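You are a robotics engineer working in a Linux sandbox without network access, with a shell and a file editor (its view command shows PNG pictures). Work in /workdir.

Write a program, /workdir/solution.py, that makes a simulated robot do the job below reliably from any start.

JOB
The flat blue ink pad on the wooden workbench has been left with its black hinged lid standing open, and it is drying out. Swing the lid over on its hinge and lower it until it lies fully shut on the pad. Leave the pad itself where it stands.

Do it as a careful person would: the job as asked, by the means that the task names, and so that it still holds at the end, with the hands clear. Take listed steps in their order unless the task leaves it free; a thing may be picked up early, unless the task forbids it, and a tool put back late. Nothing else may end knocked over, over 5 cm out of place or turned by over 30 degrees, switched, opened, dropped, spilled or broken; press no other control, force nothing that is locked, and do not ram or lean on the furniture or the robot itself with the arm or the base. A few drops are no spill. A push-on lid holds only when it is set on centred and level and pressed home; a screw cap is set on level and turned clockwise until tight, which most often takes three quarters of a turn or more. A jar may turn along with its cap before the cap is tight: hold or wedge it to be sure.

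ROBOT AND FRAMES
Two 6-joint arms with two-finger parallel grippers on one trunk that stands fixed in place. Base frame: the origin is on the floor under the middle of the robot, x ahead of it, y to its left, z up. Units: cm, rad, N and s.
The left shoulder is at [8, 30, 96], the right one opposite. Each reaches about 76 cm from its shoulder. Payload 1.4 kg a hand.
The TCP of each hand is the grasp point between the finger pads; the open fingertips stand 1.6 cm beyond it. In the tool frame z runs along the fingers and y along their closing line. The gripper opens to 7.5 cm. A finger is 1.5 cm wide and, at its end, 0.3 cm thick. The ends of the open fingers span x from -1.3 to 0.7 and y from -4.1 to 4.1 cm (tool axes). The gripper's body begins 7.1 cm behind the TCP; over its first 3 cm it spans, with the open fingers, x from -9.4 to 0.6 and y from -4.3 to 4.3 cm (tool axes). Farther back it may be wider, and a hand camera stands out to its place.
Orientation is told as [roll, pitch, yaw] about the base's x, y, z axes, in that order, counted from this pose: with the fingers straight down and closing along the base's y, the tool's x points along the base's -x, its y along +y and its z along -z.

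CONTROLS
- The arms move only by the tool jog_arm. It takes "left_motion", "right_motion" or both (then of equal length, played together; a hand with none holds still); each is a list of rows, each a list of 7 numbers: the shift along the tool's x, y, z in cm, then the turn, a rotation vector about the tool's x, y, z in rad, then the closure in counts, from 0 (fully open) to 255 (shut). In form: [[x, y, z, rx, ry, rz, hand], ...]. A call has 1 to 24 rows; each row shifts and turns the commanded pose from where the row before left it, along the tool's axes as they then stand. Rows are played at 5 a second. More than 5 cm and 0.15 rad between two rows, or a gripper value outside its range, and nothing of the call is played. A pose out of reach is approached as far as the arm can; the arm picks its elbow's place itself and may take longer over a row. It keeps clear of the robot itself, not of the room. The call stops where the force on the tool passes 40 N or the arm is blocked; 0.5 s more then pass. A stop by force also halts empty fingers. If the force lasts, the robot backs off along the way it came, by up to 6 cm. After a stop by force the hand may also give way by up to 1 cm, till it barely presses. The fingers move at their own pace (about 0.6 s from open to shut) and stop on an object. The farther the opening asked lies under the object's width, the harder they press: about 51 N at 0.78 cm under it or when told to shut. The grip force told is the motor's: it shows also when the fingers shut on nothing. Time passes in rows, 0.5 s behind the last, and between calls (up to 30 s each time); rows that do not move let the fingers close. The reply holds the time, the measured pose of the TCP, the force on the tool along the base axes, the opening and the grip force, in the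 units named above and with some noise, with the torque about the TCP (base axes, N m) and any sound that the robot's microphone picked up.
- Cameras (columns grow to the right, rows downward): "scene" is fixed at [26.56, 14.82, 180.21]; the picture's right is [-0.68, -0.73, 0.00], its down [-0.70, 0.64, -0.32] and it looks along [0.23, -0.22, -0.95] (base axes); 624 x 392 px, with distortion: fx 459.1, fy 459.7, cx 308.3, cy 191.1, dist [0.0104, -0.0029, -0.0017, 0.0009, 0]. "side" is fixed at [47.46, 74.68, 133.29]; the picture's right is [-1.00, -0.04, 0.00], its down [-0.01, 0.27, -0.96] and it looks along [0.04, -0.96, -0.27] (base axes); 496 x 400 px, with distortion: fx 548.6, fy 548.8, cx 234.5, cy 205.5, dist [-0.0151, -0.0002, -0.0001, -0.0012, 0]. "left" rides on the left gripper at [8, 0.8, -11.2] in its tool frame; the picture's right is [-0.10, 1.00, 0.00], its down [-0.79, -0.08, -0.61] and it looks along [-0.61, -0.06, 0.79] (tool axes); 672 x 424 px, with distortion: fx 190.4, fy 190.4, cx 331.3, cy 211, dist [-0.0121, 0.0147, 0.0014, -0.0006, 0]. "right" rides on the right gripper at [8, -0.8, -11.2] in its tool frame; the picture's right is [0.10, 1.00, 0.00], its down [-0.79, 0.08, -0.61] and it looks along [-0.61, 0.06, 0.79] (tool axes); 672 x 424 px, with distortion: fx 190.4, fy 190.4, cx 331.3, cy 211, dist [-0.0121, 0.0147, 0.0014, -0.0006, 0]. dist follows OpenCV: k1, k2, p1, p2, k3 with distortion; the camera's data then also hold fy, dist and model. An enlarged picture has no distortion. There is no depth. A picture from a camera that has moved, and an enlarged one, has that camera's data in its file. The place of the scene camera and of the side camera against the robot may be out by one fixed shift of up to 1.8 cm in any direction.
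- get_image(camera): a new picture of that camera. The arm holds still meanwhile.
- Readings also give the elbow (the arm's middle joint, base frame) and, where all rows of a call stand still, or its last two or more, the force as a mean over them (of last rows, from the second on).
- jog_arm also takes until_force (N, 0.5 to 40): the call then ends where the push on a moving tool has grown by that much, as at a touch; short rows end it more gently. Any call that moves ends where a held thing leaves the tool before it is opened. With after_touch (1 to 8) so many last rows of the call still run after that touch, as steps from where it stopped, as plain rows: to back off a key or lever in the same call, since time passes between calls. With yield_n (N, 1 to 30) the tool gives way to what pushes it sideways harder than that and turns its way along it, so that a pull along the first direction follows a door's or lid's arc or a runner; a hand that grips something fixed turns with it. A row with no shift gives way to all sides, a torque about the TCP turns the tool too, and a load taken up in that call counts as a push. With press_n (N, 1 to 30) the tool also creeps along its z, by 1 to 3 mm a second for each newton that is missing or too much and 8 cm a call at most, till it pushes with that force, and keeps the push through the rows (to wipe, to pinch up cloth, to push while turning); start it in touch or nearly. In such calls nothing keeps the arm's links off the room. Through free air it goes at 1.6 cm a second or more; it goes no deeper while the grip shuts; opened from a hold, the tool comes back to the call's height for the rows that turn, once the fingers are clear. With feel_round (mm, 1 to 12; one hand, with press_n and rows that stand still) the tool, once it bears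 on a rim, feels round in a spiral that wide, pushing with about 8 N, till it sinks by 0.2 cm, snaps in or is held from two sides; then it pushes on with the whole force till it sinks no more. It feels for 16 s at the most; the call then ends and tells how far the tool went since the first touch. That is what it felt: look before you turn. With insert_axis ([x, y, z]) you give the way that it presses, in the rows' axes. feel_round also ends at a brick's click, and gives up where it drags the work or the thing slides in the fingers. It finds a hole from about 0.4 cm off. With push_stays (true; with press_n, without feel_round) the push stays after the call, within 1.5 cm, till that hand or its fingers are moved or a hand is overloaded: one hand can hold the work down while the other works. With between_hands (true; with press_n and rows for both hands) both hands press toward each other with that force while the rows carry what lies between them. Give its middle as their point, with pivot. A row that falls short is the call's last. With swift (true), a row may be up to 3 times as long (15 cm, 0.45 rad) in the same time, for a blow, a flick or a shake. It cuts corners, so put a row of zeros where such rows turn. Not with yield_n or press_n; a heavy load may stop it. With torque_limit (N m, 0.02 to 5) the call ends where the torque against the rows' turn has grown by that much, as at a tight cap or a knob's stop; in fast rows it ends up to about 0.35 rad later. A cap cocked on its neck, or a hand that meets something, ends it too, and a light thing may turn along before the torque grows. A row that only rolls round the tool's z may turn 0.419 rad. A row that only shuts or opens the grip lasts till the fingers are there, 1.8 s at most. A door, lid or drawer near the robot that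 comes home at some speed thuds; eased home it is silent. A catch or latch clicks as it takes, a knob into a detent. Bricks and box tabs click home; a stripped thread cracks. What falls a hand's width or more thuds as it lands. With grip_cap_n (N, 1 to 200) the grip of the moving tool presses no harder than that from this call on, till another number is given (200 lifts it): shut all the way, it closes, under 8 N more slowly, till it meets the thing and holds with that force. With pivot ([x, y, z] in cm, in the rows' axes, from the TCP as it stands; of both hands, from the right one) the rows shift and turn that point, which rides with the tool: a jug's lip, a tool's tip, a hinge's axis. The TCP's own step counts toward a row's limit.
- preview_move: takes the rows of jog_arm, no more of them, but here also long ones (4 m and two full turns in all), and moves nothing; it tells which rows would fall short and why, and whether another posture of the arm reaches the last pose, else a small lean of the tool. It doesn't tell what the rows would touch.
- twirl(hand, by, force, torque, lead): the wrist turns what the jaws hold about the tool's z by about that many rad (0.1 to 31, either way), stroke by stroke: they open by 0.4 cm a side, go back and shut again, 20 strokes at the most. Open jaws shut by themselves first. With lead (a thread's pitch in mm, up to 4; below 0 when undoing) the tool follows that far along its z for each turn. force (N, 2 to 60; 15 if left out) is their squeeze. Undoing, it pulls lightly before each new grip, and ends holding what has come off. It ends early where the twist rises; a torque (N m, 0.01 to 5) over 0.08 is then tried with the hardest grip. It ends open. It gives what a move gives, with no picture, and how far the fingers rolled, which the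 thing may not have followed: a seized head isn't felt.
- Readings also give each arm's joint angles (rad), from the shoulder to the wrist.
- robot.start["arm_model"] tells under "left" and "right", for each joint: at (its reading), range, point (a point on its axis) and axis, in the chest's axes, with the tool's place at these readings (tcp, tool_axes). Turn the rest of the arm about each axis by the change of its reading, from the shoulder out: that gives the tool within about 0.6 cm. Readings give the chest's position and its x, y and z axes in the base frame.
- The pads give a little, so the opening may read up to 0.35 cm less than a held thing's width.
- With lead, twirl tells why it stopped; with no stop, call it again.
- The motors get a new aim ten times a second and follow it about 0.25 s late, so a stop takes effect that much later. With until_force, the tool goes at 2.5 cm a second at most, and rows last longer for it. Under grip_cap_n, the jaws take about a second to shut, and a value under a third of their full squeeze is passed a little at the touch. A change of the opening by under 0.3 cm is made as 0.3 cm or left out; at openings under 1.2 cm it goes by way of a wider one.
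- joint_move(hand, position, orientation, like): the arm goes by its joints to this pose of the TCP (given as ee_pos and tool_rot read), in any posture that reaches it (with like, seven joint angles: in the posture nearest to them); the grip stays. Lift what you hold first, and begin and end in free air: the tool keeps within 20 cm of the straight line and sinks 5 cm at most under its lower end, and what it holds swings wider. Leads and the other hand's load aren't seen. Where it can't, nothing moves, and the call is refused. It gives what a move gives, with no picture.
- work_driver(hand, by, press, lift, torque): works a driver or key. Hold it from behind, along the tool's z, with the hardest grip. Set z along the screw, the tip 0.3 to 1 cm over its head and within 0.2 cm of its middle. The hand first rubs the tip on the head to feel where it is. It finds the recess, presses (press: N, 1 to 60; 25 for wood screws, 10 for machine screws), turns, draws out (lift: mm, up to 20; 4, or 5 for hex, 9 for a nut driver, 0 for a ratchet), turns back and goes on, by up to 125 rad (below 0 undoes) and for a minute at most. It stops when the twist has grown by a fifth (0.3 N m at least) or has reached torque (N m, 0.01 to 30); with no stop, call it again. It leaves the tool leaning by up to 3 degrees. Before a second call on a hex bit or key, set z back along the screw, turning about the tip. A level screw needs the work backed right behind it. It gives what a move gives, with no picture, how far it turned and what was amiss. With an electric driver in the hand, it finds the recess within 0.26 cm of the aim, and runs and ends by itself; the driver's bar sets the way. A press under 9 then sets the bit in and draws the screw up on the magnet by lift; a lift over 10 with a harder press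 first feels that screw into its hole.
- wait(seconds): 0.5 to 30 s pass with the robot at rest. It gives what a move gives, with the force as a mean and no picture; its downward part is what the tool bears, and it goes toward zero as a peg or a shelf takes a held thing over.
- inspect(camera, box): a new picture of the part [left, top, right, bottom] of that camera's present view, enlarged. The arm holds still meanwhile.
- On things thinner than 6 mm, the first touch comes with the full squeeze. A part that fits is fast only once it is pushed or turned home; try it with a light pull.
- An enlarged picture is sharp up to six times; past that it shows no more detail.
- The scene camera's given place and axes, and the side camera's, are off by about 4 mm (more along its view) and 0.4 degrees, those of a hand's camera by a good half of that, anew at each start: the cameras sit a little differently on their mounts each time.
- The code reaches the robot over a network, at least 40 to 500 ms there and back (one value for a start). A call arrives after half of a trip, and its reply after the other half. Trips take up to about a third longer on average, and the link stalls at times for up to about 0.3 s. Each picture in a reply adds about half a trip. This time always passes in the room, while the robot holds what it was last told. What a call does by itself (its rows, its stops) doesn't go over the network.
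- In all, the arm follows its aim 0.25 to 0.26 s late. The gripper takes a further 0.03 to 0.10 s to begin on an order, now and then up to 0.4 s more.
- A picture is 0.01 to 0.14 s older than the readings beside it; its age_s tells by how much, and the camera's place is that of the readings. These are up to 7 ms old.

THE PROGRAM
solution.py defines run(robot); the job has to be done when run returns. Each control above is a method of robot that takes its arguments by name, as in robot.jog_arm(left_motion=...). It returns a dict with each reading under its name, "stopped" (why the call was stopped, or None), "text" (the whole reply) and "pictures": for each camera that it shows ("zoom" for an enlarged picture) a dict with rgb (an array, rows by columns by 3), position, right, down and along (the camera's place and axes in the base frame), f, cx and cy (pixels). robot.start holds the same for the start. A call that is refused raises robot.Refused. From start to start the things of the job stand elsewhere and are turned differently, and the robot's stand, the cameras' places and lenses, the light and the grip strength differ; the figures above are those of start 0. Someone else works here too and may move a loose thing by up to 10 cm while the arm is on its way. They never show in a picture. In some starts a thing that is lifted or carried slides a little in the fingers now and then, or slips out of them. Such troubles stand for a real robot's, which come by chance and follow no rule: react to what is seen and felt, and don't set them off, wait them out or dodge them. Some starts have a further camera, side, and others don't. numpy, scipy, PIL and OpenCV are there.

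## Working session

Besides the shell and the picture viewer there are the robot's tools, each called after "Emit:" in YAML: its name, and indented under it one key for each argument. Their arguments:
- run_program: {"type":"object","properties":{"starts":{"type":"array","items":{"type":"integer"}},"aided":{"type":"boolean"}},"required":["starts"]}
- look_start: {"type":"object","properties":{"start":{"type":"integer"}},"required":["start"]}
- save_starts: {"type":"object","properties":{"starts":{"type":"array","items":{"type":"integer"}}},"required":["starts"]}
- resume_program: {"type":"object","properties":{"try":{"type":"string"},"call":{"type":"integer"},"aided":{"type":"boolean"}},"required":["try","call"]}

Start 0 reads:
time_s: 0.0
left_ee_pos: [39.81, 30.27, 89.11]
left_tool_rot: [0.007, -0.005, 0.0]
left_contact_force: [0.1, -0.1, -0.1]
left_ft_torque: [0.0, 0.03, 0.02]
left_opening: 7.49
left_grip_force: 0.1
left_joint angles: [-0.003, 0.459, 0.0, 1.613, 1.063, 1.578, -0.005]
left_elbow: [19.73, 30.1, 119.67]
right_ee_pos: [39.82, -29.99, 88.82]
right_tool_rot: [-0.007, -0.001, 0.011]
right_contact_force: [-0.2, 0.5, -0.2]
right_ft_torque: [-0.03, 0.07, 0.01]
right_opening: 7.49
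right_grip_force: 0.1
right_joint angles: [0.003, 0.466, 0.0, 1.614, 1.058, 1.578, -0.005]
right_elbow: [19.89, -29.9, 119.59]
chest position: [-0.0, -0.01, 96.0]
chest axes: [[1.0, 0.0, 0.0], [0.0, 1.0, 0.0], [0.0, 0.0, 1.0]]
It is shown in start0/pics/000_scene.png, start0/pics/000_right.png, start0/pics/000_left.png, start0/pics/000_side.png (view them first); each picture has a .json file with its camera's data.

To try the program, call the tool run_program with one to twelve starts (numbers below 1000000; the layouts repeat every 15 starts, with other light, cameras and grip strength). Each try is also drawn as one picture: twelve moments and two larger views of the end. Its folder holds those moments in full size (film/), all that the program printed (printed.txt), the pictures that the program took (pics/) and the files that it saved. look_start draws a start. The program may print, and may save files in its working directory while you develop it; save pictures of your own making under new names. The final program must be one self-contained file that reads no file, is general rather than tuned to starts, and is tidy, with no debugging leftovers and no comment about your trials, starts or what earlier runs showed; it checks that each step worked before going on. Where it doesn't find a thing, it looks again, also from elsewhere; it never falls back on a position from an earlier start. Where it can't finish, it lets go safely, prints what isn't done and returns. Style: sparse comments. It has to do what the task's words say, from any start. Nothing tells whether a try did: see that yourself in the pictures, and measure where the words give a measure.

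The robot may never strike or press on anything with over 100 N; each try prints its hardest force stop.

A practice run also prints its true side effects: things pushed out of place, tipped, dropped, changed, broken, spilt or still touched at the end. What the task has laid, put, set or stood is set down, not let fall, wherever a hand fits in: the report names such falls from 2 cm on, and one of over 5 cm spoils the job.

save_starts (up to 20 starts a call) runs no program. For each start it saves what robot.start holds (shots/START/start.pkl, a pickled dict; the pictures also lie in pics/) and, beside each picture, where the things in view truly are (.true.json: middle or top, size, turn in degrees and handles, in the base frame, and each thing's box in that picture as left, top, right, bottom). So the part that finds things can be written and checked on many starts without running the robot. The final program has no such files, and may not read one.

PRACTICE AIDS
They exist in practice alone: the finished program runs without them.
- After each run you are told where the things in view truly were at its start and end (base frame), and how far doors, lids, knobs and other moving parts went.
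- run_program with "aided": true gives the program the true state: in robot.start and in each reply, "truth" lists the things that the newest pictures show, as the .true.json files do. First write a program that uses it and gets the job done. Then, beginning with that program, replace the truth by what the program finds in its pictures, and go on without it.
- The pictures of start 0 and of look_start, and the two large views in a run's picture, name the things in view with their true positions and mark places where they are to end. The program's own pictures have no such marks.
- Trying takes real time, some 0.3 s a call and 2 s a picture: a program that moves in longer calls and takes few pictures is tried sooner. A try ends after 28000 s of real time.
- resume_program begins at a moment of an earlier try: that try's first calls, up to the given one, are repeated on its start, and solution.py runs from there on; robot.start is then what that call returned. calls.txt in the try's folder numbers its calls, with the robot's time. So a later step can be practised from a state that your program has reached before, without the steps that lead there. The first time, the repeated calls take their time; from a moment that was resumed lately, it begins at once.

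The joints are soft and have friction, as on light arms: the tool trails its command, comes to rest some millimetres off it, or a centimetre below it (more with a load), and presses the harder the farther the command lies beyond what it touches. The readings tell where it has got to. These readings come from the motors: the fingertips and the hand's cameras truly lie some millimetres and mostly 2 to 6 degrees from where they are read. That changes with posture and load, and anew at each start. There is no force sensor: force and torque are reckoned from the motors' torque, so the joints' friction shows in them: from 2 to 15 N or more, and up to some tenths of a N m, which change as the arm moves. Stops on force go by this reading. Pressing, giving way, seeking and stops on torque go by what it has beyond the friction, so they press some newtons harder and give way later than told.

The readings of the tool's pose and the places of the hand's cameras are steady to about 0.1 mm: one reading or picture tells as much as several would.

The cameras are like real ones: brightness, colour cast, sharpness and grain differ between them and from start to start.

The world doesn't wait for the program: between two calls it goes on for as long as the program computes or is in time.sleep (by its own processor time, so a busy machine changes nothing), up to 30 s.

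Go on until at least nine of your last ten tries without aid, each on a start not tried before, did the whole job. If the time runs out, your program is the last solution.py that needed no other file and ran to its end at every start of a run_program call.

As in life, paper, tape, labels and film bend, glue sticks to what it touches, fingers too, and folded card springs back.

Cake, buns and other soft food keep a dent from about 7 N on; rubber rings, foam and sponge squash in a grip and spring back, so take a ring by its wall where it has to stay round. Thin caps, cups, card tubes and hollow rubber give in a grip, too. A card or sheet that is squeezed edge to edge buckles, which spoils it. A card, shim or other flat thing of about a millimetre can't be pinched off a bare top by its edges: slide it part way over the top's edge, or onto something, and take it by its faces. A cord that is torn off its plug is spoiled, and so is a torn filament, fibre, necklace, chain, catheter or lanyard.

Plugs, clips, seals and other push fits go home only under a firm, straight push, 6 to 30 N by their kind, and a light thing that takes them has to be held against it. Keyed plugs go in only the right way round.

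```bash
cd /workdir; ls -laR . | head -50; cat start0/pics/*.json
```

```text
.:
total 16
drwxr-xr-x  4 agent agent 4096 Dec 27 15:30 .
drwxr-xr-x 22 root  root  4096 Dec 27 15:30 ..
drwxr-xr-x  2 agent agent 4096 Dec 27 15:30 pics
drwxr-xr-x  3 agent agent 4096 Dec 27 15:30 start0

./pics:
total 8
drwxr-xr-x 2 agent agent 4096 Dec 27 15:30 .
drwxr-xr-x 4 agent agent 4096 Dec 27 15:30 ..

./start0:
total 12
drwxr-xr-x 3 agent agent 4096 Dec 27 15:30 .
drwxr-xr-x 4 agent agent 4096 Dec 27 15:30 ..
drwxr-xr-x 2 agent agent 4096 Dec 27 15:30 pics

./start0/pics:
total 1348
drwxr-xr-x 2 agent agent   4096 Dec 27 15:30 .
drwxr-xr-x 3 agent agent   4096 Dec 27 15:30 ..
-rw-r--r-- 1 agent agent    273 Jan  1  1970 000_left.json
-rw-r--r-- 1 agent agent 340697 Jan  1  1970 000_left.png
-rw-r--r-- 1 agent agent    275 Jan  1  1970 000_right.json
-rw-r--r-- 1 agent agent 363824 Jan  1  1970 000_right.png
-rw-r--r-- 1 agent agent    275 Jan  1  1970 000_scene.json
-rw-r--r-- 1 agent agent 387157 Jan  1  1970 000_scene.png
-rw-r--r-- 1 agent agent    278 Jan  1  1970 000_side.json
-rw-r--r-- 1 agent agent 257722 Jan  1  1970 000_side.png
{"position": [31.84, 30.95, 100.32], "right": [0.0974, 0.9952, 0.009], "down": [0.783, -0.0822, 0.6167], "along": [0.6144, -0.053, -0.7872], "f": 190.4, "cx": 331.3, "cy": 211.0, "fy": 190.4, "dist": [-0.0121, 0.0147, 0.0014, -0.0006, 0], "model": "radial", "age_s": 0.016}{"position": [31.91, -30.79, 99.89], "right": [-0.1076, 0.9942, -0.0058], "down": [0.7843, 0.0885, 0.614], "along": [0.6109, 0.0615, -0.7893], "f": 190.4, "cx": 331.3, "cy": 211.0, "fy": 190.4, "dist": [-0.0121, 0.0147, 0.0014, -0.0006, 0], "model": "radial", "age_s": 0.013}{"position": [26.56, 14.82, 180.21], "right": [-0.6785, -0.7346, 0.0], "down": [-0.6963, 0.643, -0.3189], "along":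 [0.2343, -0.2164, -0.9478], "f": 459.1, "cx": 308.3, "cy": 191.1, "fy": 459.7, "dist": [0.0104, -0.0029, -0.0017, 0.0009, 0], "model": "radial", "age_s": 0.037}{"position": [47.46, 74.68, 133.29], "right": [-0.9993, -0.0386, 0.0], "down": [-0.0106, 0.2732, -0.9619], "along": [0.0372, -0.9612, -0.2734], "f": 548.6, "cx": 234.5, "cy": 205.5, "fy": 548.8, "dist": [-0.0151, -0.0002, -0.0001, -0.0012, 0], "model": "radial", "age_s": 0.025}
```

View /workdir/start0/pics/000_scene.png

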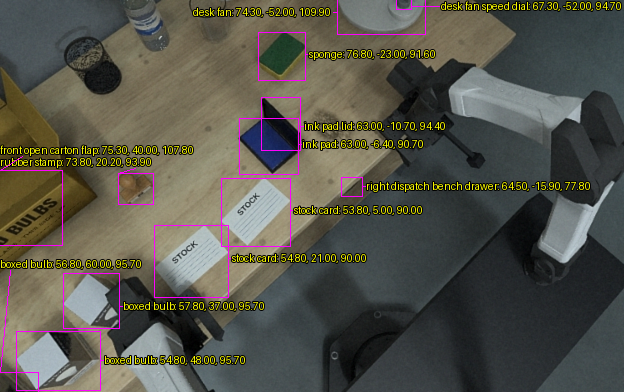

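View /workdir/start0/pics/000_right.png

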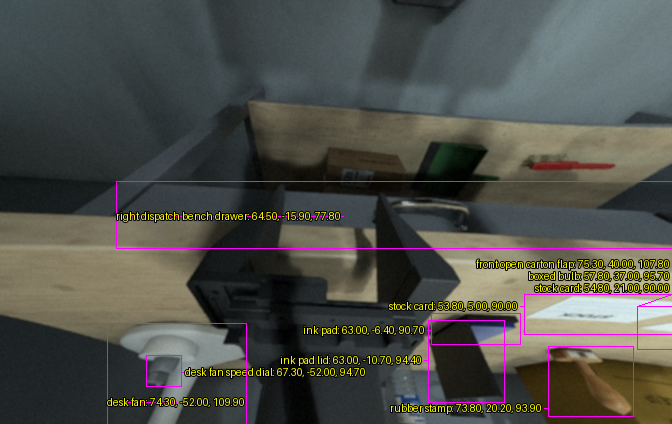

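View /workdir/start0/pics/000_left.png

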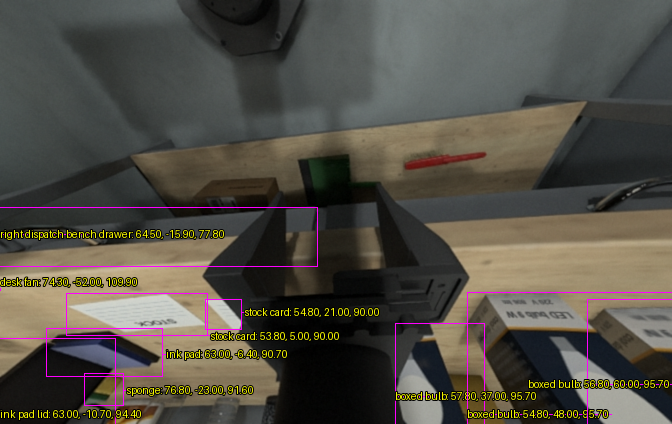

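View /workdir/start0/pics/000_side.png

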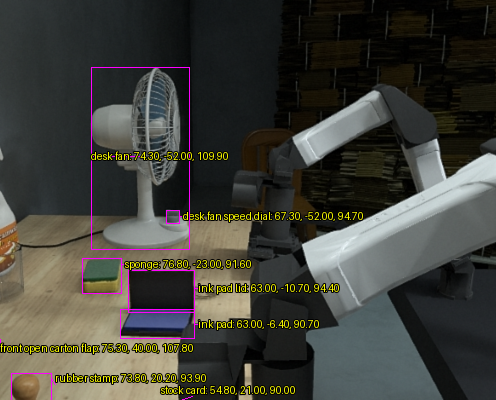

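Emit:
save_starts:
  starts: [0,1,2,3,4,5,6,7,8,9,10,11,12,13,14,15,16,17,18,19]

```text
shots/0: start.pkl, pics/000_scene.true.json, pics/000_right.true.json, pics/000_left.true.json, pics/000_side.true.json
shots/1: start.pkl, pics/000_scene.true.json, pics/000_right.true.json, pics/000_left.true.json, pics/000_side.true.json
shots/2: start.pkl, pics/000_scene.true.json, pics/000_right.true.json, pics/000_left.true.json, pics/000_side.true.json
shots/3: start.pkl, pics/000_scene.true.json, pics/000_right.true.json, pics/000_left.true.json, pics/000_side.true.json
shots/4: start.pkl, pics/000_scene.true.json, pics/000_right.true.json, pics/000_left.true.json, pics/000_side.true.json
shots/5: start.pkl, pics/000_scene.true.json, pics/000_right.true.json, pics/000_left.true.json, pics/000_side.true.json
shots/6: start.pkl, pics/000_scene.true.json, pics/000_right.true.json, pics/000_left.true.json, pics/000_side.true.json
shots/7: start.pkl, pics/000_scene.true.json, pics/000_right.true.json, pics/000_left.true.json, pics/000_side.true.json
shots/8: start.pkl, pics/000_scene.true.json, pics/000_right.true.json, pics/000_left.true.json, pics/000_side.true.json
shots/9: start.pkl, pics/000_scene.true.json, pics/000_right.true.json, pics/000_left.true.json, pics/000_side.true.json
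shots/10: start.pkl, pics/000_scene.true.json, pics/000_right.true.json, pics/000_left.true.json, pics/000_side.true.json
shots/11: start.pkl, pics/000_scene.true.json, pics/000_right.true.json, pics/000_left.true.json, pics/000_side.true.json
shots/12: start.pkl, pics/000_scene.true.json, pics/000_right.true.json, pics/000_left.true.json, pics/000_side.true.json
shots/13: start.pkl, pics/000_scene.true.json, pics/000_right.true.json, pics/000_left.true.json, pics/000_side.true.json
shots/14: start.pkl, pics/000_scene.true.json, pics/000_right.true.json, pics/000_left.true.json, pics/000_side.true.json
shots/15: start.pkl, pics/000_scene.true.json, pics/000_right.true.json, pics/000_left.true.json, pics/000_side.true.json
shots/16: start.pkl, pics/000_scene.true.json, pics/000_right.true.json, pics/000_left.true.json, pics/000_side.true.json
shots/17: start.pkl, pics/000_scene.true.json, pics/000_right.true.json, pics/000_left.true.json, pics/000_side.true.json
shots/18: start.pkl, pics/000_scene.true.json, pics/000_right.true.json, pics/000_left.true.json, pics/000_side.true.json
shots/19: start.pkl, pics/000_scene.true.json, pics/000_right.true.json, pics/000_left.true.json, pics/000_side.true.json
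```

```bash
cd /workdir; ls shots/0 shots/0/pics; cat shots/0/pics/000_scene.true.json; python3 -c "
import pickle
s=pickle.load(open('shots/0/start.pkl','rb'))
for k,v in s.items():
    if k=='pictures':
        for c,p in v.items(): print(c,{a:(b if a!='rgb' else b.shape) for a,b in p.items()})
    else: print(k,repr(v))
"; nproc; python3 -V; pip list 2>/dev/null
```

```text
shots/0:
pics
start.pkl

shots/0/pics:
000_left.json
000_left.png
000_left.true.json
000_right.json
000_right.png
000_right.true.json
000_scene.json
000_scene.png
000_scene.true.json
000_side.json
000_side.png
000_side.true.json
{"time_s": 0.0, "things": [{"name": "ink pad lid", "centre": [63.0, -10.7, 94.4], "handles": [[63.0, -10.6, 98.0]], "moves": "turns", "axis": [1.0, 0.0, 0.0], "pivot": [63.0, -10.0, 90.8], "now": 92.2, "shut_open": [0.0, 180.0], "box": [261, 97, 300, 150]}, {"name": "stock card", "centre": [54.8, 21.0, 90.0], "size": [12.7, 7.6, 0.0], "yaw": -90.0, "tilt": 0, "foot_top_z": [90.0, 90.0], "box": [154, 225, 228, 297]}, {"name": "boxed bulb", "centre": [57.8, 37.0, 95.7], "size": [6.2, 6.2, 11.5], "yaw": -77.0, "tilt": 0, "foot_top_z": [90.0, 101.5], "box": [63, 273, 119, 328]}, {"name": "boxed bulb", "centre": [54.8, 48.0, 95.7], "size": [6.2, 6.2, 11.5], "yaw": -90.0, "tilt": 0, "foot_top_z": [90.0, 101.5], "box": [16, 331, 100, 390]}, {"name": "stock card", "centre": [53.8, 5.0, 90.0], "size": [12.7, 7.6, 0.0], "yaw": -85.0, "tilt": 0, "foot_top_z": [90.0, 90.0], "box": [221, 178, 290, 246]}, {"name": "right dispatch bench drawer", "centre": [64.5, -15.9, 77.8], "handles": [[46.4, -15.9, 79.8]], "moves": "slides", "axis": [-1.0, 0.0, 0.0], "now": 0.0, "shut_open": [0.0, 41.5], "box": [341, 177, 362, 196]}, {"name": "ink pad", "centre": [63.0, -6.4, 90.7], "size": [11.0, 7.2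, 1.4], "yaw": -180.0, "tilt": 0, "foot_top_z": [90.0, 91.4], "box": [239, 118, 298, 174]}, {"name": "boxed bulb", "centre": [56.8, 60.0, 95.7], "size": [6.2, 6.2, 11.5], "yaw": -78.0, "tilt": 0, "foot_top_z": [90.0, 101.5], "box": [-18, 372, 38, 394]}, {"name": "rubber stamp", "centre": [73.8, 20.2, 93.9], "size": [6.2, 3.2, 7.8], "yaw": -90.0, "tilt": 0, "foot_top_z": [90.0, 97.8], "handles": [[73.8, 20.2, 96.1]], "box": [118, 173, 153, 204]}, {"name": "desk fan speed dial", "centre": [67.3, -52.0, 94.7], "handles": [[67.3, -52.0, 94.6]], "moves": "turns", "axis": [0.0, 0.0, -1.0], "pivot": [67.3, -52.0, 93.6], "now": 0.0, "shut_open": [0.0, 120.0], "box": [396, -9, 411, 9]}, {"name": "sponge", "centre": [76.8, -23.0, 91.6], "corners": [[74.6, -27.9, 91.7], [80.5, -26.9, 90.3], [79.0, -18.1, 90.3], [73.1, -19.1, 90.3]], "top_z": 93.2, "box": [258, 32, 305, 80]}, {"name": "front open carton flap", "centre": [75.3, 40.0, 107.8], "handles": [[72.3, 40.0, 110.8]], "moves": "turns", "axis": [0.0, -1.0, 0.0], "pivot": [78.4, 40.0, 104.6], "now": 135.0, "shut_open": [0.0, 150.0], "box": [-18, 170, 62, 245]}, {"name": "desk fan", "centre": [74.3, -52.0, 109.9], "size": [26.8, 22.0, 39.9], "yaw": -90.0, "tilt": 0, "foot_top_z": [90.0, 129.9], "handles": [[73.8, -52.0, 103.7]], "box": [337, -13, 425, 34]}]}stopped None
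text 'time_s: 0.0\nleft_ee_pos: [39.81, 30.27, 89.11]\nleft_tool_rot: [0.007, -0.005, 0.0]\nleft_contact_force: [0.1, -0.1, -0.1]\nleft_ft_torque: [0.0, 0.03, 0.02]\nleft_opening: 7.49\nleft_grip_force: 0.1\nleft_joint angles: [-0.003, 0.459, 0.0, 1.613, 1.063, 1.578, -0.005]\nleft_elbow: [19.73, 30.1, 119.67]\nright_ee_pos: [39.82, -29.99, 88.82]\nright_tool_rot: [-0.007, -0.001, 0.011]\nright_contact_force: [-0.2, 0.5, -0.2]\nright_ft_torque: [-0.03, 0.07, 0.01]\nright_opening: 7.49\nright_grip_force: 0.1\nright_joint angles: [0.003, 0.466, 0.0, 1.614, 1.058, 1.578, -0.005]\nright_elbow: [19.89, -29.9, 119.59]\nchest position: [-0.0, -0.01, 96.0]\nchest axes: [[1.0, 0.0, 0.0], [0.0, 1.0, 0.0], [0.0, 0.0, 1.0]]'
time_s 0.0
left_ee_pos [39.81, 30.27, 89.11]
left_tool_rot [0.007, -0.005, 0.0]
left_contact_force [0.1, -0.1, -0.1]
left_ft_torque [0.0, 0.03, 0.02]
left_opening 7.49
left_grip_force 0.1
left_joint angles [-0.003, 0.459, 0.0, 1.613, 1.063, 1.578, -0.005]
left_elbow [19.73, 30.1, 119.67]
right_ee_pos [39.82, -29.99, 88.82]
right_tool_rot [-0.007, -0.001, 0.011]
right_contact_force [-0.2, 0.5, -0.2]
right_ft_torque [-0.03, 0.07, 0.01]
right_opening 7.49
right_grip_force 0.1
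right_joint angles [0.003, 0.466, 0.0, 1.614, 1.058, 1.578, -0.005]
right_elbow [19.89, -29.9, 119.59]
chest position [-0.0, -0.01, 96.0]
chest axes [[1.0, 0.0, 0.0], [0.0, 1.0, 0.0], [0.0, 0.0, 1.0]]
scene {'position': array([ 26.56,  14.82, 180.21]), 'right': array([-0.6785, -0.7346,  0.    ]), 'down': array([-0.6963,  0.643 , -0.3189]), 'along': array([ 0.2343, -0.2164, -0.9478]), 'f': 459.1, 'cx': 308.3, 'cy': 191.1, 'fy': 459.7, 'dist': array([ 0.0104, -0.0029, -0.0017,  0.0009,  0.    ]), 'model': 'radial', 'age_s': 0.037, 'rgb': (392, 624, 3)}
right {'position': array([ 31.91, -30.79,  99.89]), 'right': array([-0.1076,  0.9942, -0.0058]), 'down': array([0.7843, 0.0885, 0.614 ]), 'along': array([ 0.6109,  0.0615, -0.7893]), 'f': 190.4, 'cx': 331.3, 'cy': 211.0, 'fy': 190.4, 'dist': array([-0.0121,  0.0147,  0.0014, -0.0006,  0.    ]), 'model': 'radial', 'age_s': 0.013, 'rgb': (424, 672, 3)}
left {'position': array([ 31.84,  30.95, 100.32]), 'right': array([0.0974, 0.9952, 0.009 ]), 'down': array([ 0.783 , -0.0822,  0.6167]), 'along': array([ 0.6144, -0.053 , -0.7872]), 'f': 190.4, 'cx': 331.3, 'cy': 211.0, 'fy': 190.4, 'dist': array([-0.0121,  0.0147,  0.0014, -0.0006,  0.    ]), 'model': 'radial', 'age_s': 0.016, 'rgb': (424, 672, 3)}
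side {'position': array([ 47.46,  74.68, 133.29]), 'right': array([-0.9993, -0.0386,  0.    ]), 'down': array([-0.0106,  0.2732, -0.9619]), 'along': array([ 0.0372, -0.9612, -0.2734]), 'f': 548.6, 'cx': 234.5, 'cy': 205.5, 'fy': 548.8, 'dist': array([-0.0151, -0.0002, -0.0001, -0.0012,  0.    ]), 'model': 'radial', 'age_s': 0.025, 'rgb': (400, 496, 3)}
arm_model {'left': {'at': [-0.00419, 0.45867, 0.0, 1.61356, 1.0636, 1.57795, -0.00454], 'range': [[-2.58309, 3.01942], [-1.53589, 2.05949], [0.0, 0.0], [0.03491, 3.05433], [-1.53589, 1.53589], [0.03491, 3.10669], [-2.05949, 2.05949]], 'point': [[6.0, 30.0, -4.09], [8.0, 30.01, 0.0], [8.0, 30.01, 0.0], [19.69, 30.06, 23.67], [44.06, 30.16, 17.16], [48.05, 30.18, 9.78], [44.12, 30.19, 6.23]], 'axis': [[0.0, 0.0, -1.0], [-0.0042, 1.0, 0.0], [0.0, 0.0, 0.0], [-0.0042, 1.0, 0.0], [-0.0042, 1.0, 0.0], [1.0, 0.0042, 0.0058], [-0.0058, -0.0072, 1.0]], 'slides': [False, False, False, False, False, False, False], 'tcp': [39.8, 30.28, -6.9], 'tool_axes': [[-1.0, 0.0002, -0.0058], [0.0002, 1.0, 0.0072], [0.0058, 0.0072, -1.0]]}, 'right': {'at': [0.00401, 0.46635, 0.0, 1.6146, 1.05854, 1.57708, -0.00593], 'range': [[-2.58309, 3.01942], [-1.53589, 2.05949], [0.0, 0.0], [0.03491, 3.05433], [-1.53589, 1.53589], [0.03491, 3.10669], [-2.05949, 2.05949]], 'point': [[6.0, -30.0, -4.09], [8.0, -29.99, 0.0], [8.0, -29.99, 0.0], [19.87, -29.94, 23.58], [44.18, -29.85, 16.85], [48.15, -29.83, 9.46], [44.2, -29.87, 5.92]], 'axis': [[0.0, 0.0, 1.0], [-0.0039, 1.0, 0.0], [0.0, 0.0, 0.0], [-0.0039, 1.0, 0.0], [-0.0039, 1.0, 0.0], [-1.0, -0.0039, -0.0021], [0.0021, -0.0062, -1.0]], 'slides': [False, False, False, False, False, False, False], 'tcp': [39.83, -30.0, -7.19], 'tool_axes': [[-1.0, -0.0098, -0.002], [-0.0098, 0.9999, -0.0062], [0.0021, -0.0062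, -1.0]]}}
2
Python 3.13.15
```

```bash
cd /workdir; cat > summ.py <<'E'
import pickle,json,glob,sys
import numpy as np
from PIL import Image
for i in range(20):
    s=pickle.load(open(f'shots/{i}/start.pkl','rb'))
    T={}
    for f in glob.glob(f'shots/{i}/pics/*.true.json'):
        for t in json.load(open(f))['things']: T[(t['name'],tuple(t['centre']))]=t
    print(i,list(s['pictures']),s['left_ee_pos'],s['right_ee_pos'],s['chest position'], s['pictures']['scene']['position'],s['pictures']['scene']['f'],s['pictures']['scene']['rgb'].shape)
    for k,t in T.items():
        if 'ink' in k[0]: print('    ',{a:b for a,b in t.items() if a!='box'})
    pad=[t for k,t in T.items() if k[0]=='ink pad'][0]
    print('     near:',[(k[0],np.round(np.array(k[1])-pad['centre'],0).tolist()) for k in T if 'ink' not in k[0] and np.hypot(*(np.array(k[1])-pad['centre'])[:2])<28])
E
python3 summ.py
python3 - <<'E'
from PIL import Image
import pickle
for n,rng in enumerate([range(0,6),range(6,12),range(12,18)]):
    W=Image.new('RGB',(1400,1400))
    for j,i in enumerate(rng):
        s=pickle.load(open(f'/workdir/shots/{i}/start.pkl','rb'))
        im=Image.fromarray(s['pictures']['scene']['rgb']); im.thumbnail((700,466))
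        W.paste(im,((j%2)*700,(j//2)*466))
    W.save(f'/workdir/m{n}.png')
E
```

```text
0 ['scene', 'right', 'left', 'side'] [39.81, 30.27, 89.11] [39.82, -29.99, 88.82] [-0.0, -0.01, 96.0] [ 26.56  14.82 180.21] 459.1 (392, 624, 3)
     {'name': 'ink pad lid', 'centre': [63.0, -10.7, 94.4], 'handles': [[63.0, -10.6, 98.0]], 'moves': 'turns', 'axis': [1.0, 0.0, 0.0], 'pivot': [63.0, -10.0, 90.8], 'now': 92.2, 'shut_open': [0.0, 180.0]}
     {'name': 'ink pad', 'centre': [63.0, -6.4, 90.7], 'size': [11.0, 7.2, 1.4], 'yaw': -180.0, 'tilt': 0, 'foot_top_z': [90.0, 91.4]}
     near: [('stock card', [-9.0, 11.0, -1.0]), ('right dispatch bench drawer', [2.0, -10.0, -13.0]), ('sponge', [14.0, -17.0, 1.0])]
1 ['scene', 'right', 'left', 'side'] [39.72, 29.98, 88.53] [39.78, -29.98, 88.43] [0.01, 0.01, 95.99] [ 38.07  11.6  183.25] 534.7 (392, 624, 3)
     {'name': 'ink pad lid', 'centre': [63.0, -10.7, 94.4], 'handles': [[63.0, -10.6, 98.0]], 'moves': 'turns', 'axis': [1.0, 0.0, 0.0], 'pivot': [63.0, -10.0, 90.8], 'now': 92.2, 'shut_open': [0.0, 180.0]}
     {'name': 'ink pad', 'centre': [63.0, -6.4, 90.7], 'size': [11.0, 7.2, 1.4], 'yaw': -180.0, 'tilt': 0, 'foot_top_z': [90.0, 91.4]}
     near: [('stock card', [-9.0, 11.0, -1.0]), ('right dispatch bench drawer', [2.0, -10.0, -13.0]), ('sponge', [14.0, -17.0, 1.0])]
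2 ['scene', 'right', 'left', 'side'] [39.77, 30.08, 88.55] [39.77, -30.28, 88.44] [0.01, 0.01, 96.01] [ 24.82  -1.49 181.03] 534.7 (392, 624, 3)
     {'name': 'ink pad lid', 'centre': [63.0, -15.7, 94.4], 'handles': [[63.0, -15.6, 98.0]], 'moves': 'turns', 'axis': [1.0, 0.0, 0.0], 'pivot': [63.0, -15.0, 90.8], 'now': 92.2, 'shut_open': [0.0, 180.0]}
     {'name': 'ink pad', 'centre': [63.0, -11.4, 90.7], 'size': [11.0, 7.2, 1.4], 'yaw': -180.0, 'tilt': 0, 'foot_top_z': [90.0, 91.4]}
     near: [('right dispatch bench drawer', [2.0, -9.0, -13.0]), ('stock card', [-9.0, 11.0, -1.0]), ('sponge', [14.0, -17.0, 1.0]), ('rubber stamp', [11.0, -3.0, 3.0])]
3 ['scene', 'right', 'left', 'side'] [39.87, 29.79, 88.46] [39.97, -30.03, 88.48] [0.0, 0.02, 96.01] [ 31.2    6.77 182.36] 490.7 (392, 624, 3)
     {'name': 'ink pad lid', 'centre': [63.0, -15.7, 94.4], 'handles': [[63.0, -15.6, 98.0]], 'moves': 'turns', 'axis': [1.0, 0.0, 0.0], 'pivot': [63.0, -15.0, 90.8], 'now': 92.2, 'shut_open': [0.0, 180.0]}
     {'name': 'ink pad', 'centre': [63.0, -11.4, 90.7], 'size': [11.0, 7.2, 1.4], 'yaw': -180.0, 'tilt': 0, 'foot_top_z': [90.0, 91.4]}
     near: [('right dispatch bench drawer', [2.0, -9.0, -13.0]), ('stock card', [-9.0, 11.0, -1.0]), ('rubber stamp', [2.0, 15.0, 3.0]), ('sponge', [14.0, -17.0, 1.0])]
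4 ['scene', 'right', 'left', 'side'] [39.44, 29.79, 88.85] [39.79, -29.95, 88.48] [0.02, 0.01, 96.01] [ 20.51   7.64 178.67] 534.7 (392, 624, 3)
     {'name': 'ink pad lid', 'centre': [63.0, -10.7, 94.4], 'handles': [[63.0, -10.6, 98.0]], 'moves': 'turns', 'axis': [1.0, 0.0, 0.0], 'pivot': [63.0, -10.0, 90.8], 'now': 92.2, 'shut_open': [0.0, 180.0]}
     {'name': 'ink pad', 'centre': [63.0, -6.4, 90.7], 'size': [11.0, 7.2, 1.4], 'yaw': -180.0, 'tilt': 0, 'foot_top_z': [90.0, 91.4]}
     near: [('stock card', [-9.0, 11.0, -1.0]), ('right dispatch bench drawer', [2.0, -10.0, -13.0]), ('rubber stamp', [-0.0, 15.0, 3.0]), ('sponge', [14.0, -17.0, 1.0])]
5 ['scene', 'right', 'left', 'side'] [39.66, 30.04, 88.63] [39.82, -30.09, 88.52] [0.01, 0.01, 95.99] [ 26.29  17.61 179.36] 446.0 (392, 624, 3)
     {'name': 'ink pad lid', 'centre': [63.0, -10.7, 94.4], 'handles': [[63.0, -10.6, 98.0]], 'moves': 'turns', 'axis': [1.0, 0.0, 0.0], 'pivot': [63.0, -10.0, 90.8], 'now': 92.2, 'shut_open': [0.0, 180.0]}
     {'name': 'ink pad', 'centre': [63.0, -6.4, 90.7], 'size': [11.0, 7.2, 1.4], 'yaw': -180.0, 'tilt': 0, 'foot_top_z': [90.0, 91.4]}
     near: [('stock card', [-9.0, 11.0, -1.0]), ('right dispatch bench drawer', [2.0, -10.0, -13.0]), ('rubber stamp', [-1.0, 15.0, 3.0]), ('sponge', [14.0, -17.0, 1.0])]
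6 ['scene', 'right', 'left', 'side'] [39.69, 30.29, 88.47] [39.86, -30.14, 88.43] [-0.02, 0.01, 95.98] [ 28.83  13.34 217.44] 534.7 (392, 624, 3)
     {'name': 'ink pad lid', 'centre': [63.0, -10.7, 94.4], 'handles': [[63.0, -10.6, 98.0]], 'moves': 'turns', 'axis': [1.0, 0.0, 0.0], 'pivot': [63.0, -10.0, 90.8], 'now': 92.2, 'shut_open': [0.0, 180.0]}
     {'name': 'ink pad', 'centre': [63.0, -6.4, 90.7], 'size': [11.0, 7.2, 1.4], 'yaw': -180.0, 'tilt': 0, 'foot_top_z': [90.0, 91.4]}
     near: [('stock card', [-9.0, 11.0, -1.0]), ('right dispatch bench drawer', [2.0, -10.0, -13.0]), ('sponge', [14.0, -17.0, 1.0])]
7 ['scene', 'right', 'left', 'side'] [39.69, 29.95, 88.5] [39.89, -30.17, 88.42] [-0.0, -0.0, 95.99] [ 46.53   7.96 184.64] 534.7 (392, 624, 3)
     {'name': 'ink pad lid', 'centre': [63.0, -5.7, 94.4], 'handles': [[63.0, -5.6, 98.0]], 'moves': 'turns', 'axis': [1.0, 0.0, 0.0], 'pivot': [63.0, -5.0, 90.8], 'now': 92.2, 'shut_open': [0.0, 180.0]}
     {'name': 'ink pad', 'centre': [63.0, -1.4, 90.7], 'size': [11.0, 7.2, 1.4], 'yaw': -180.0, 'tilt': 0, 'foot_top_z': [90.0, 91.4]}
     near: [('stock card', [-9.0, 11.0, -1.0]), ('right dispatch bench drawer', [2.0, -10.0, -13.0]), ('rubber stamp', [5.0, 15.0, 3.0]), ('sponge', [14.0, -17.0, 1.0])]
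8 ['scene', 'right', 'left', 'side'] [39.35, 30.05, 88.97] [39.73, -30.31, 88.42] [0.0, -0.0, 96.01] [ 33.6    5.21 183.61] 534.7 (392, 624, 3)
     {'name': 'ink pad lid', 'centre': [68.0, -15.7, 94.4], 'handles': [[68.0, -15.6, 98.0]], 'moves': 'turns', 'axis': [1.0, 0.0, 0.0], 'pivot': [68.0, -15.0, 90.8], 'now': 92.2, 'shut_open': [0.0, 180.0]}
     {'name': 'ink pad', 'centre': [68.0, -11.4, 90.7], 'size': [11.0, 7.2, 1.4], 'yaw': -180.0, 'tilt': 0, 'foot_top_z': [90.0, 91.4]}
     near: [('right dispatch bench drawer', [2.0, -9.0, -13.0]), ('stock card', [-9.0, 11.0, -1.0]), ('sponge', [14.0, -17.0, 1.0]), ('rubber stamp', [11.0, 2.0, 3.0])]
9 ['scene', 'right', 'left', 'side'] [39.73, 30.29, 88.64] [39.73, -30.18, 88.53] [-0.01, -0.02, 96.0] [ 51.63 -23.46 181.81] 534.7 (392, 624, 3)
     {'name': 'ink pad lid', 'centre': [63.0, -10.7, 94.4], 'handles': [[63.0, -10.6, 98.0]], 'moves': 'turns', 'axis': [1.0, 0.0, 0.0], 'pivot': [63.0, -10.0, 90.8], 'now': 92.2, 'shut_open': [0.0, 180.0]}
     {'name': 'ink pad', 'centre': [63.0, -6.4, 90.7], 'size': [11.0, 7.2, 1.4], 'yaw': -180.0, 'tilt': 0, 'foot_top_z': [90.0, 91.4]}
     near: [('stock card', [-9.0, 11.0, -1.0]), ('right dispatch bench drawer', [2.0, -10.0, -13.0]), ('rubber stamp', [-1.0, 15.0, 3.0]), ('sponge', [14.0, -17.0, 1.0])]
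10 ['scene', 'right', 'left', 'side'] [39.85, 30.07, 89.17] [39.94, -30.02, 88.95] [-0.01, 0.0, 96.01] [ 40.41   8.   184.28] 534.7 (392, 624, 3)
     {'name': 'ink pad lid', 'centre': [63.0, -15.7, 94.4], 'handles': [[63.0, -15.6, 98.0]], 'moves': 'turns', 'axis': [1.0, 0.0, 0.0], 'pivot': [63.0, -15.0, 90.8], 'now': 92.2, 'shut_open': [0.0, 180.0]}
     {'name': 'ink pad', 'centre': [63.0, -11.4, 90.7], 'size': [11.0, 7.2, 1.4], 'yaw': -180.0, 'tilt': 0, 'foot_top_z': [90.0, 91.4]}
     near: [('right dispatch bench drawer', [2.0, -9.0, -13.0]), ('stock card', [-9.0, 11.0, -1.0]), ('sponge', [14.0, -17.0, 1.0]), ('rubber stamp', [11.0, -0.0, 3.0])]
11 ['scene', 'right', 'left', 'side'] [39.88, 30.34, 88.56] [39.95, -29.93, 88.51] [0.01, -0.01, 96.0] [ 35.88   9.06 219.01] 534.7 (392, 624, 3)
     {'name': 'ink pad lid', 'centre': [63.0, -15.7, 94.4], 'handles': [[63.0, -15.6, 98.0]], 'moves': 'turns', 'axis': [1.0, 0.0, 0.0], 'pivot': [63.0, -15.0, 90.8], 'now': 92.2, 'shut_open': [0.0, 180.0]}
     {'name': 'ink pad', 'centre': [63.0, -11.4, 90.7], 'size': [11.0, 7.2, 1.4], 'yaw': -180.0, 'tilt': 0, 'foot_top_z': [90.0, 91.4]}
     near: [('right dispatch bench drawer', [2.0, -9.0, -13.0]), ('stock card', [-9.0, 11.0, -1.0]), ('sponge', [14.0, -17.0, 1.0])]
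12 ['scene', 'right', 'left', 'side'] [39.7, 30.2, 88.5] [39.76, -29.97, 88.45] [-0.01, 0.0, 96.0] [ 28.13  12.2  217.33] 534.7 (392, 624, 3)
     {'name': 'ink pad lid', 'centre': [63.0, -10.7, 94.4], 'handles': [[63.0, -10.6, 98.0]], 'moves': 'turns', 'axis': [1.0, 0.0, 0.0], 'pivot': [63.0, -10.0, 90.8], 'now': 92.2, 'shut_open': [0.0, 180.0]}
     {'name': 'ink pad', 'centre': [63.0, -6.4, 90.7], 'size': [11.0, 7.2, 1.4], 'yaw': -180.0, 'tilt': 0, 'foot_top_z': [90.0, 91.4]}
     near: [('stock card', [-9.0, 11.0, -1.0]), ('right dispatch bench drawer', [2.0, -10.0, -13.0]), ('rubber stamp', [11.0, 25.0, 3.0]), ('sponge', [14.0, -17.0, 1.0])]
13 ['scene', 'right', 'left', 'side'] [39.76, 30.23, 88.66] [39.81, -30.09, 88.53] [0.0, 0.01, 95.99] [ 25.15  13.88 216.61] 534.7 (392, 624, 3)
     {'name': 'ink pad lid', 'centre': [63.0, -10.7, 94.4], 'handles': [[63.0, -10.6, 98.0]], 'moves': 'turns', 'axis': [1.0, 0.0, 0.0], 'pivot': [63.0, -10.0, 90.8], 'now': 92.2, 'shut_open': [0.0, 180.0]}
     {'name': 'ink pad', 'centre': [63.0, -6.4, 90.7], 'size': [11.0, 7.2, 1.4], 'yaw': -180.0, 'tilt': 0, 'foot_top_z': [90.0, 91.4]}
     near: [('stock card', [-9.0, 11.0, -1.0]), ('right dispatch bench drawer', [2.0, -10.0, -13.0]), ('sponge', [14.0, -17.0, 1.0])]
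14 ['scene', 'right', 'left', 'side'] [39.98, 30.27, 88.57] [39.47, -30.07, 88.49] [0.01, -0.01, 96.0] [ 34.15   8.24 183.26] 473.4 (392, 624, 3)
     {'name': 'ink pad lid', 'centre': [63.0, -10.7, 94.4], 'handles': [[63.0, -10.6, 98.0]], 'moves': 'turns', 'axis': [1.0, 0.0, 0.0], 'pivot': [63.0, -10.0, 90.8], 'now': 92.2, 'shut_open': [0.0, 180.0]}
     {'name': 'ink pad', 'centre': [63.0, -6.4, 90.7], 'size': [11.0, 7.2, 1.4], 'yaw': -180.0, 'tilt': 0, 'foot_top_z': [90.0, 91.4]}
     near: [('stock card', [-9.0, 11.0, -1.0]), ('right dispatch bench drawer', [2.0, -10.0, -13.0]), ('sponge', [14.0, -17.0, 1.0])]
15 ['scene', 'right', 'left', 'side'] [39.82, 29.75, 89.24] [39.9, -30.05, 88.94] [-0.01, -0.0, 95.99] [ 32.09  20.85 180.05] 433.1 (392, 624, 3)
     {'name': 'ink pad lid', 'centre': [63.0, -10.7, 94.4], 'handles': [[63.0, -10.6, 98.0]], 'moves': 'turns', 'axis': [1.0, 0.0, 0.0], 'pivot': [63.0, -10.0, 90.8], 'now': 92.2, 'shut_open': [0.0, 180.0]}
     {'name': 'ink pad', 'centre': [63.0, -6.4, 90.7], 'size': [11.0, 7.2, 1.4], 'yaw': -180.0, 'tilt': 0, 'foot_top_z': [90.0, 91.4]}
     near: [('stock card', [-9.0, 11.0, -1.0]), ('right dispatch bench drawer', [2.0, -10.0, -13.0]), ('sponge', [14.0, -17.0, 1.0])]
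16 ['scene', 'right', 'left', 'side'] [39.77, 29.98, 88.52] [39.78, -30.27, 88.43] [0.01, -0.01, 95.99] [ 31.4   22.95 179.36] 534.7 (392, 624, 3)
     {'name': 'ink pad lid', 'centre': [63.0, -10.7, 94.4], 'handles': [[63.0, -10.6, 98.0]], 'moves': 'turns', 'axis': [1.0, 0.0, 0.0], 'pivot': [63.0, -10.0, 90.8], 'now': 92.2, 'shut_open': [0.0, 180.0]}
     {'name': 'ink pad', 'centre': [63.0, -6.4, 90.7], 'size': [11.0, 7.2, 1.4], 'yaw': -180.0, 'tilt': 0, 'foot_top_z': [90.0, 91.4]}
     near: [('stock card', [-9.0, 11.0, -1.0]), ('right dispatch bench drawer', [2.0, -10.0, -13.0]), ('sponge', [14.0, -17.0, 1.0])]
17 ['scene', 'right', 'left', 'side'] [39.72, 30.07, 88.6] [39.81, -30.01, 88.54] [0.01, 0.0, 96.0] [ 26.43  -3.42 181.38] 534.7 (392, 624, 3)
     {'name': 'ink pad lid', 'centre': [63.0, -15.7, 94.4], 'handles': [[63.0, -15.6, 98.0]], 'moves': 'turns', 'axis': [1.0, 0.0, 0.0], 'pivot': [63.0, -15.0, 90.8], 'now': 92.2, 'shut_open': [0.0, 180.0]}
     {'name': 'ink pad', 'centre': [63.0, -11.4, 90.7], 'size': [11.0, 7.2, 1.4], 'yaw': -180.0, 'tilt': 0, 'foot_top_z': [90.0, 91.4]}
     near: [('right dispatch bench drawer', [2.0, -9.0, -13.0]), ('stock card', [-9.0, 11.0, -1.0]), ('sponge', [14.0, -17.0, 1.0]), ('rubber stamp', [11.0, -3.0, 3.0])]
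18 ['scene', 'right', 'left', 'side'] [39.84, 30.29, 88.49] [39.94, -29.94, 88.47] [0.0, -0.02, 95.99] [ 20.62  11.53 178.53] 485.8 (392, 624, 3)
     {'name': 'ink pad lid', 'centre': [63.0, -15.7, 94.4], 'handles': [[63.0, -15.6, 98.0]], 'moves': 'turns', 'axis': [1.0, 0.0, 0.0], 'pivot': [63.0, -15.0, 90.8], 'now': 92.2, 'shut_open': [0.0, 180.0]}
     {'name': 'ink pad', 'centre': [63.0, -11.4, 90.7], 'size': [11.0, 7.2, 1.4], 'yaw': -180.0, 'tilt': 0, 'foot_top_z': [90.0, 91.4]}
     near: [('right dispatch bench drawer', [2.0, -9.0, -13.0]), ('stock card', [-9.0, 11.0, -1.0]), ('sponge', [14.0, -17.0, 1.0]), ('rubber stamp', [2.0, 15.0, 3.0])]
19 ['scene', 'right', 'left', 'side'] [39.48, 30.13, 88.89] [39.78, -29.96, 88.44] [-0.01, 0.0, 96.0] [ 34.98   7.32 183.31] 534.7 (392, 624, 3)
     {'name': 'ink pad lid', 'centre': [63.0, -10.7, 94.4], 'handles': [[63.0, -10.6, 98.0]], 'moves': 'turns', 'axis': [1.0, 0.0, 0.0], 'pivot': [63.0, -10.0, 90.8], 'now': 92.2, 'shut_open': [0.0, 180.0]}
     {'name': 'ink pad', 'centre': [63.0, -6.4, 90.7], 'size': [11.0, 7.2, 1.4], 'yaw': -180.0, 'tilt': 0, 'foot_top_z': [90.0, 91.4]}
     near: [('stock card', [-9.0, 11.0, -1.0]), ('right dispatch bench drawer', [2.0, -10.0, -13.0]), ('rubber stamp', [-0.0, 15.0, 3.0]), ('sponge', [14.0, -17.0, 1.0])]
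```

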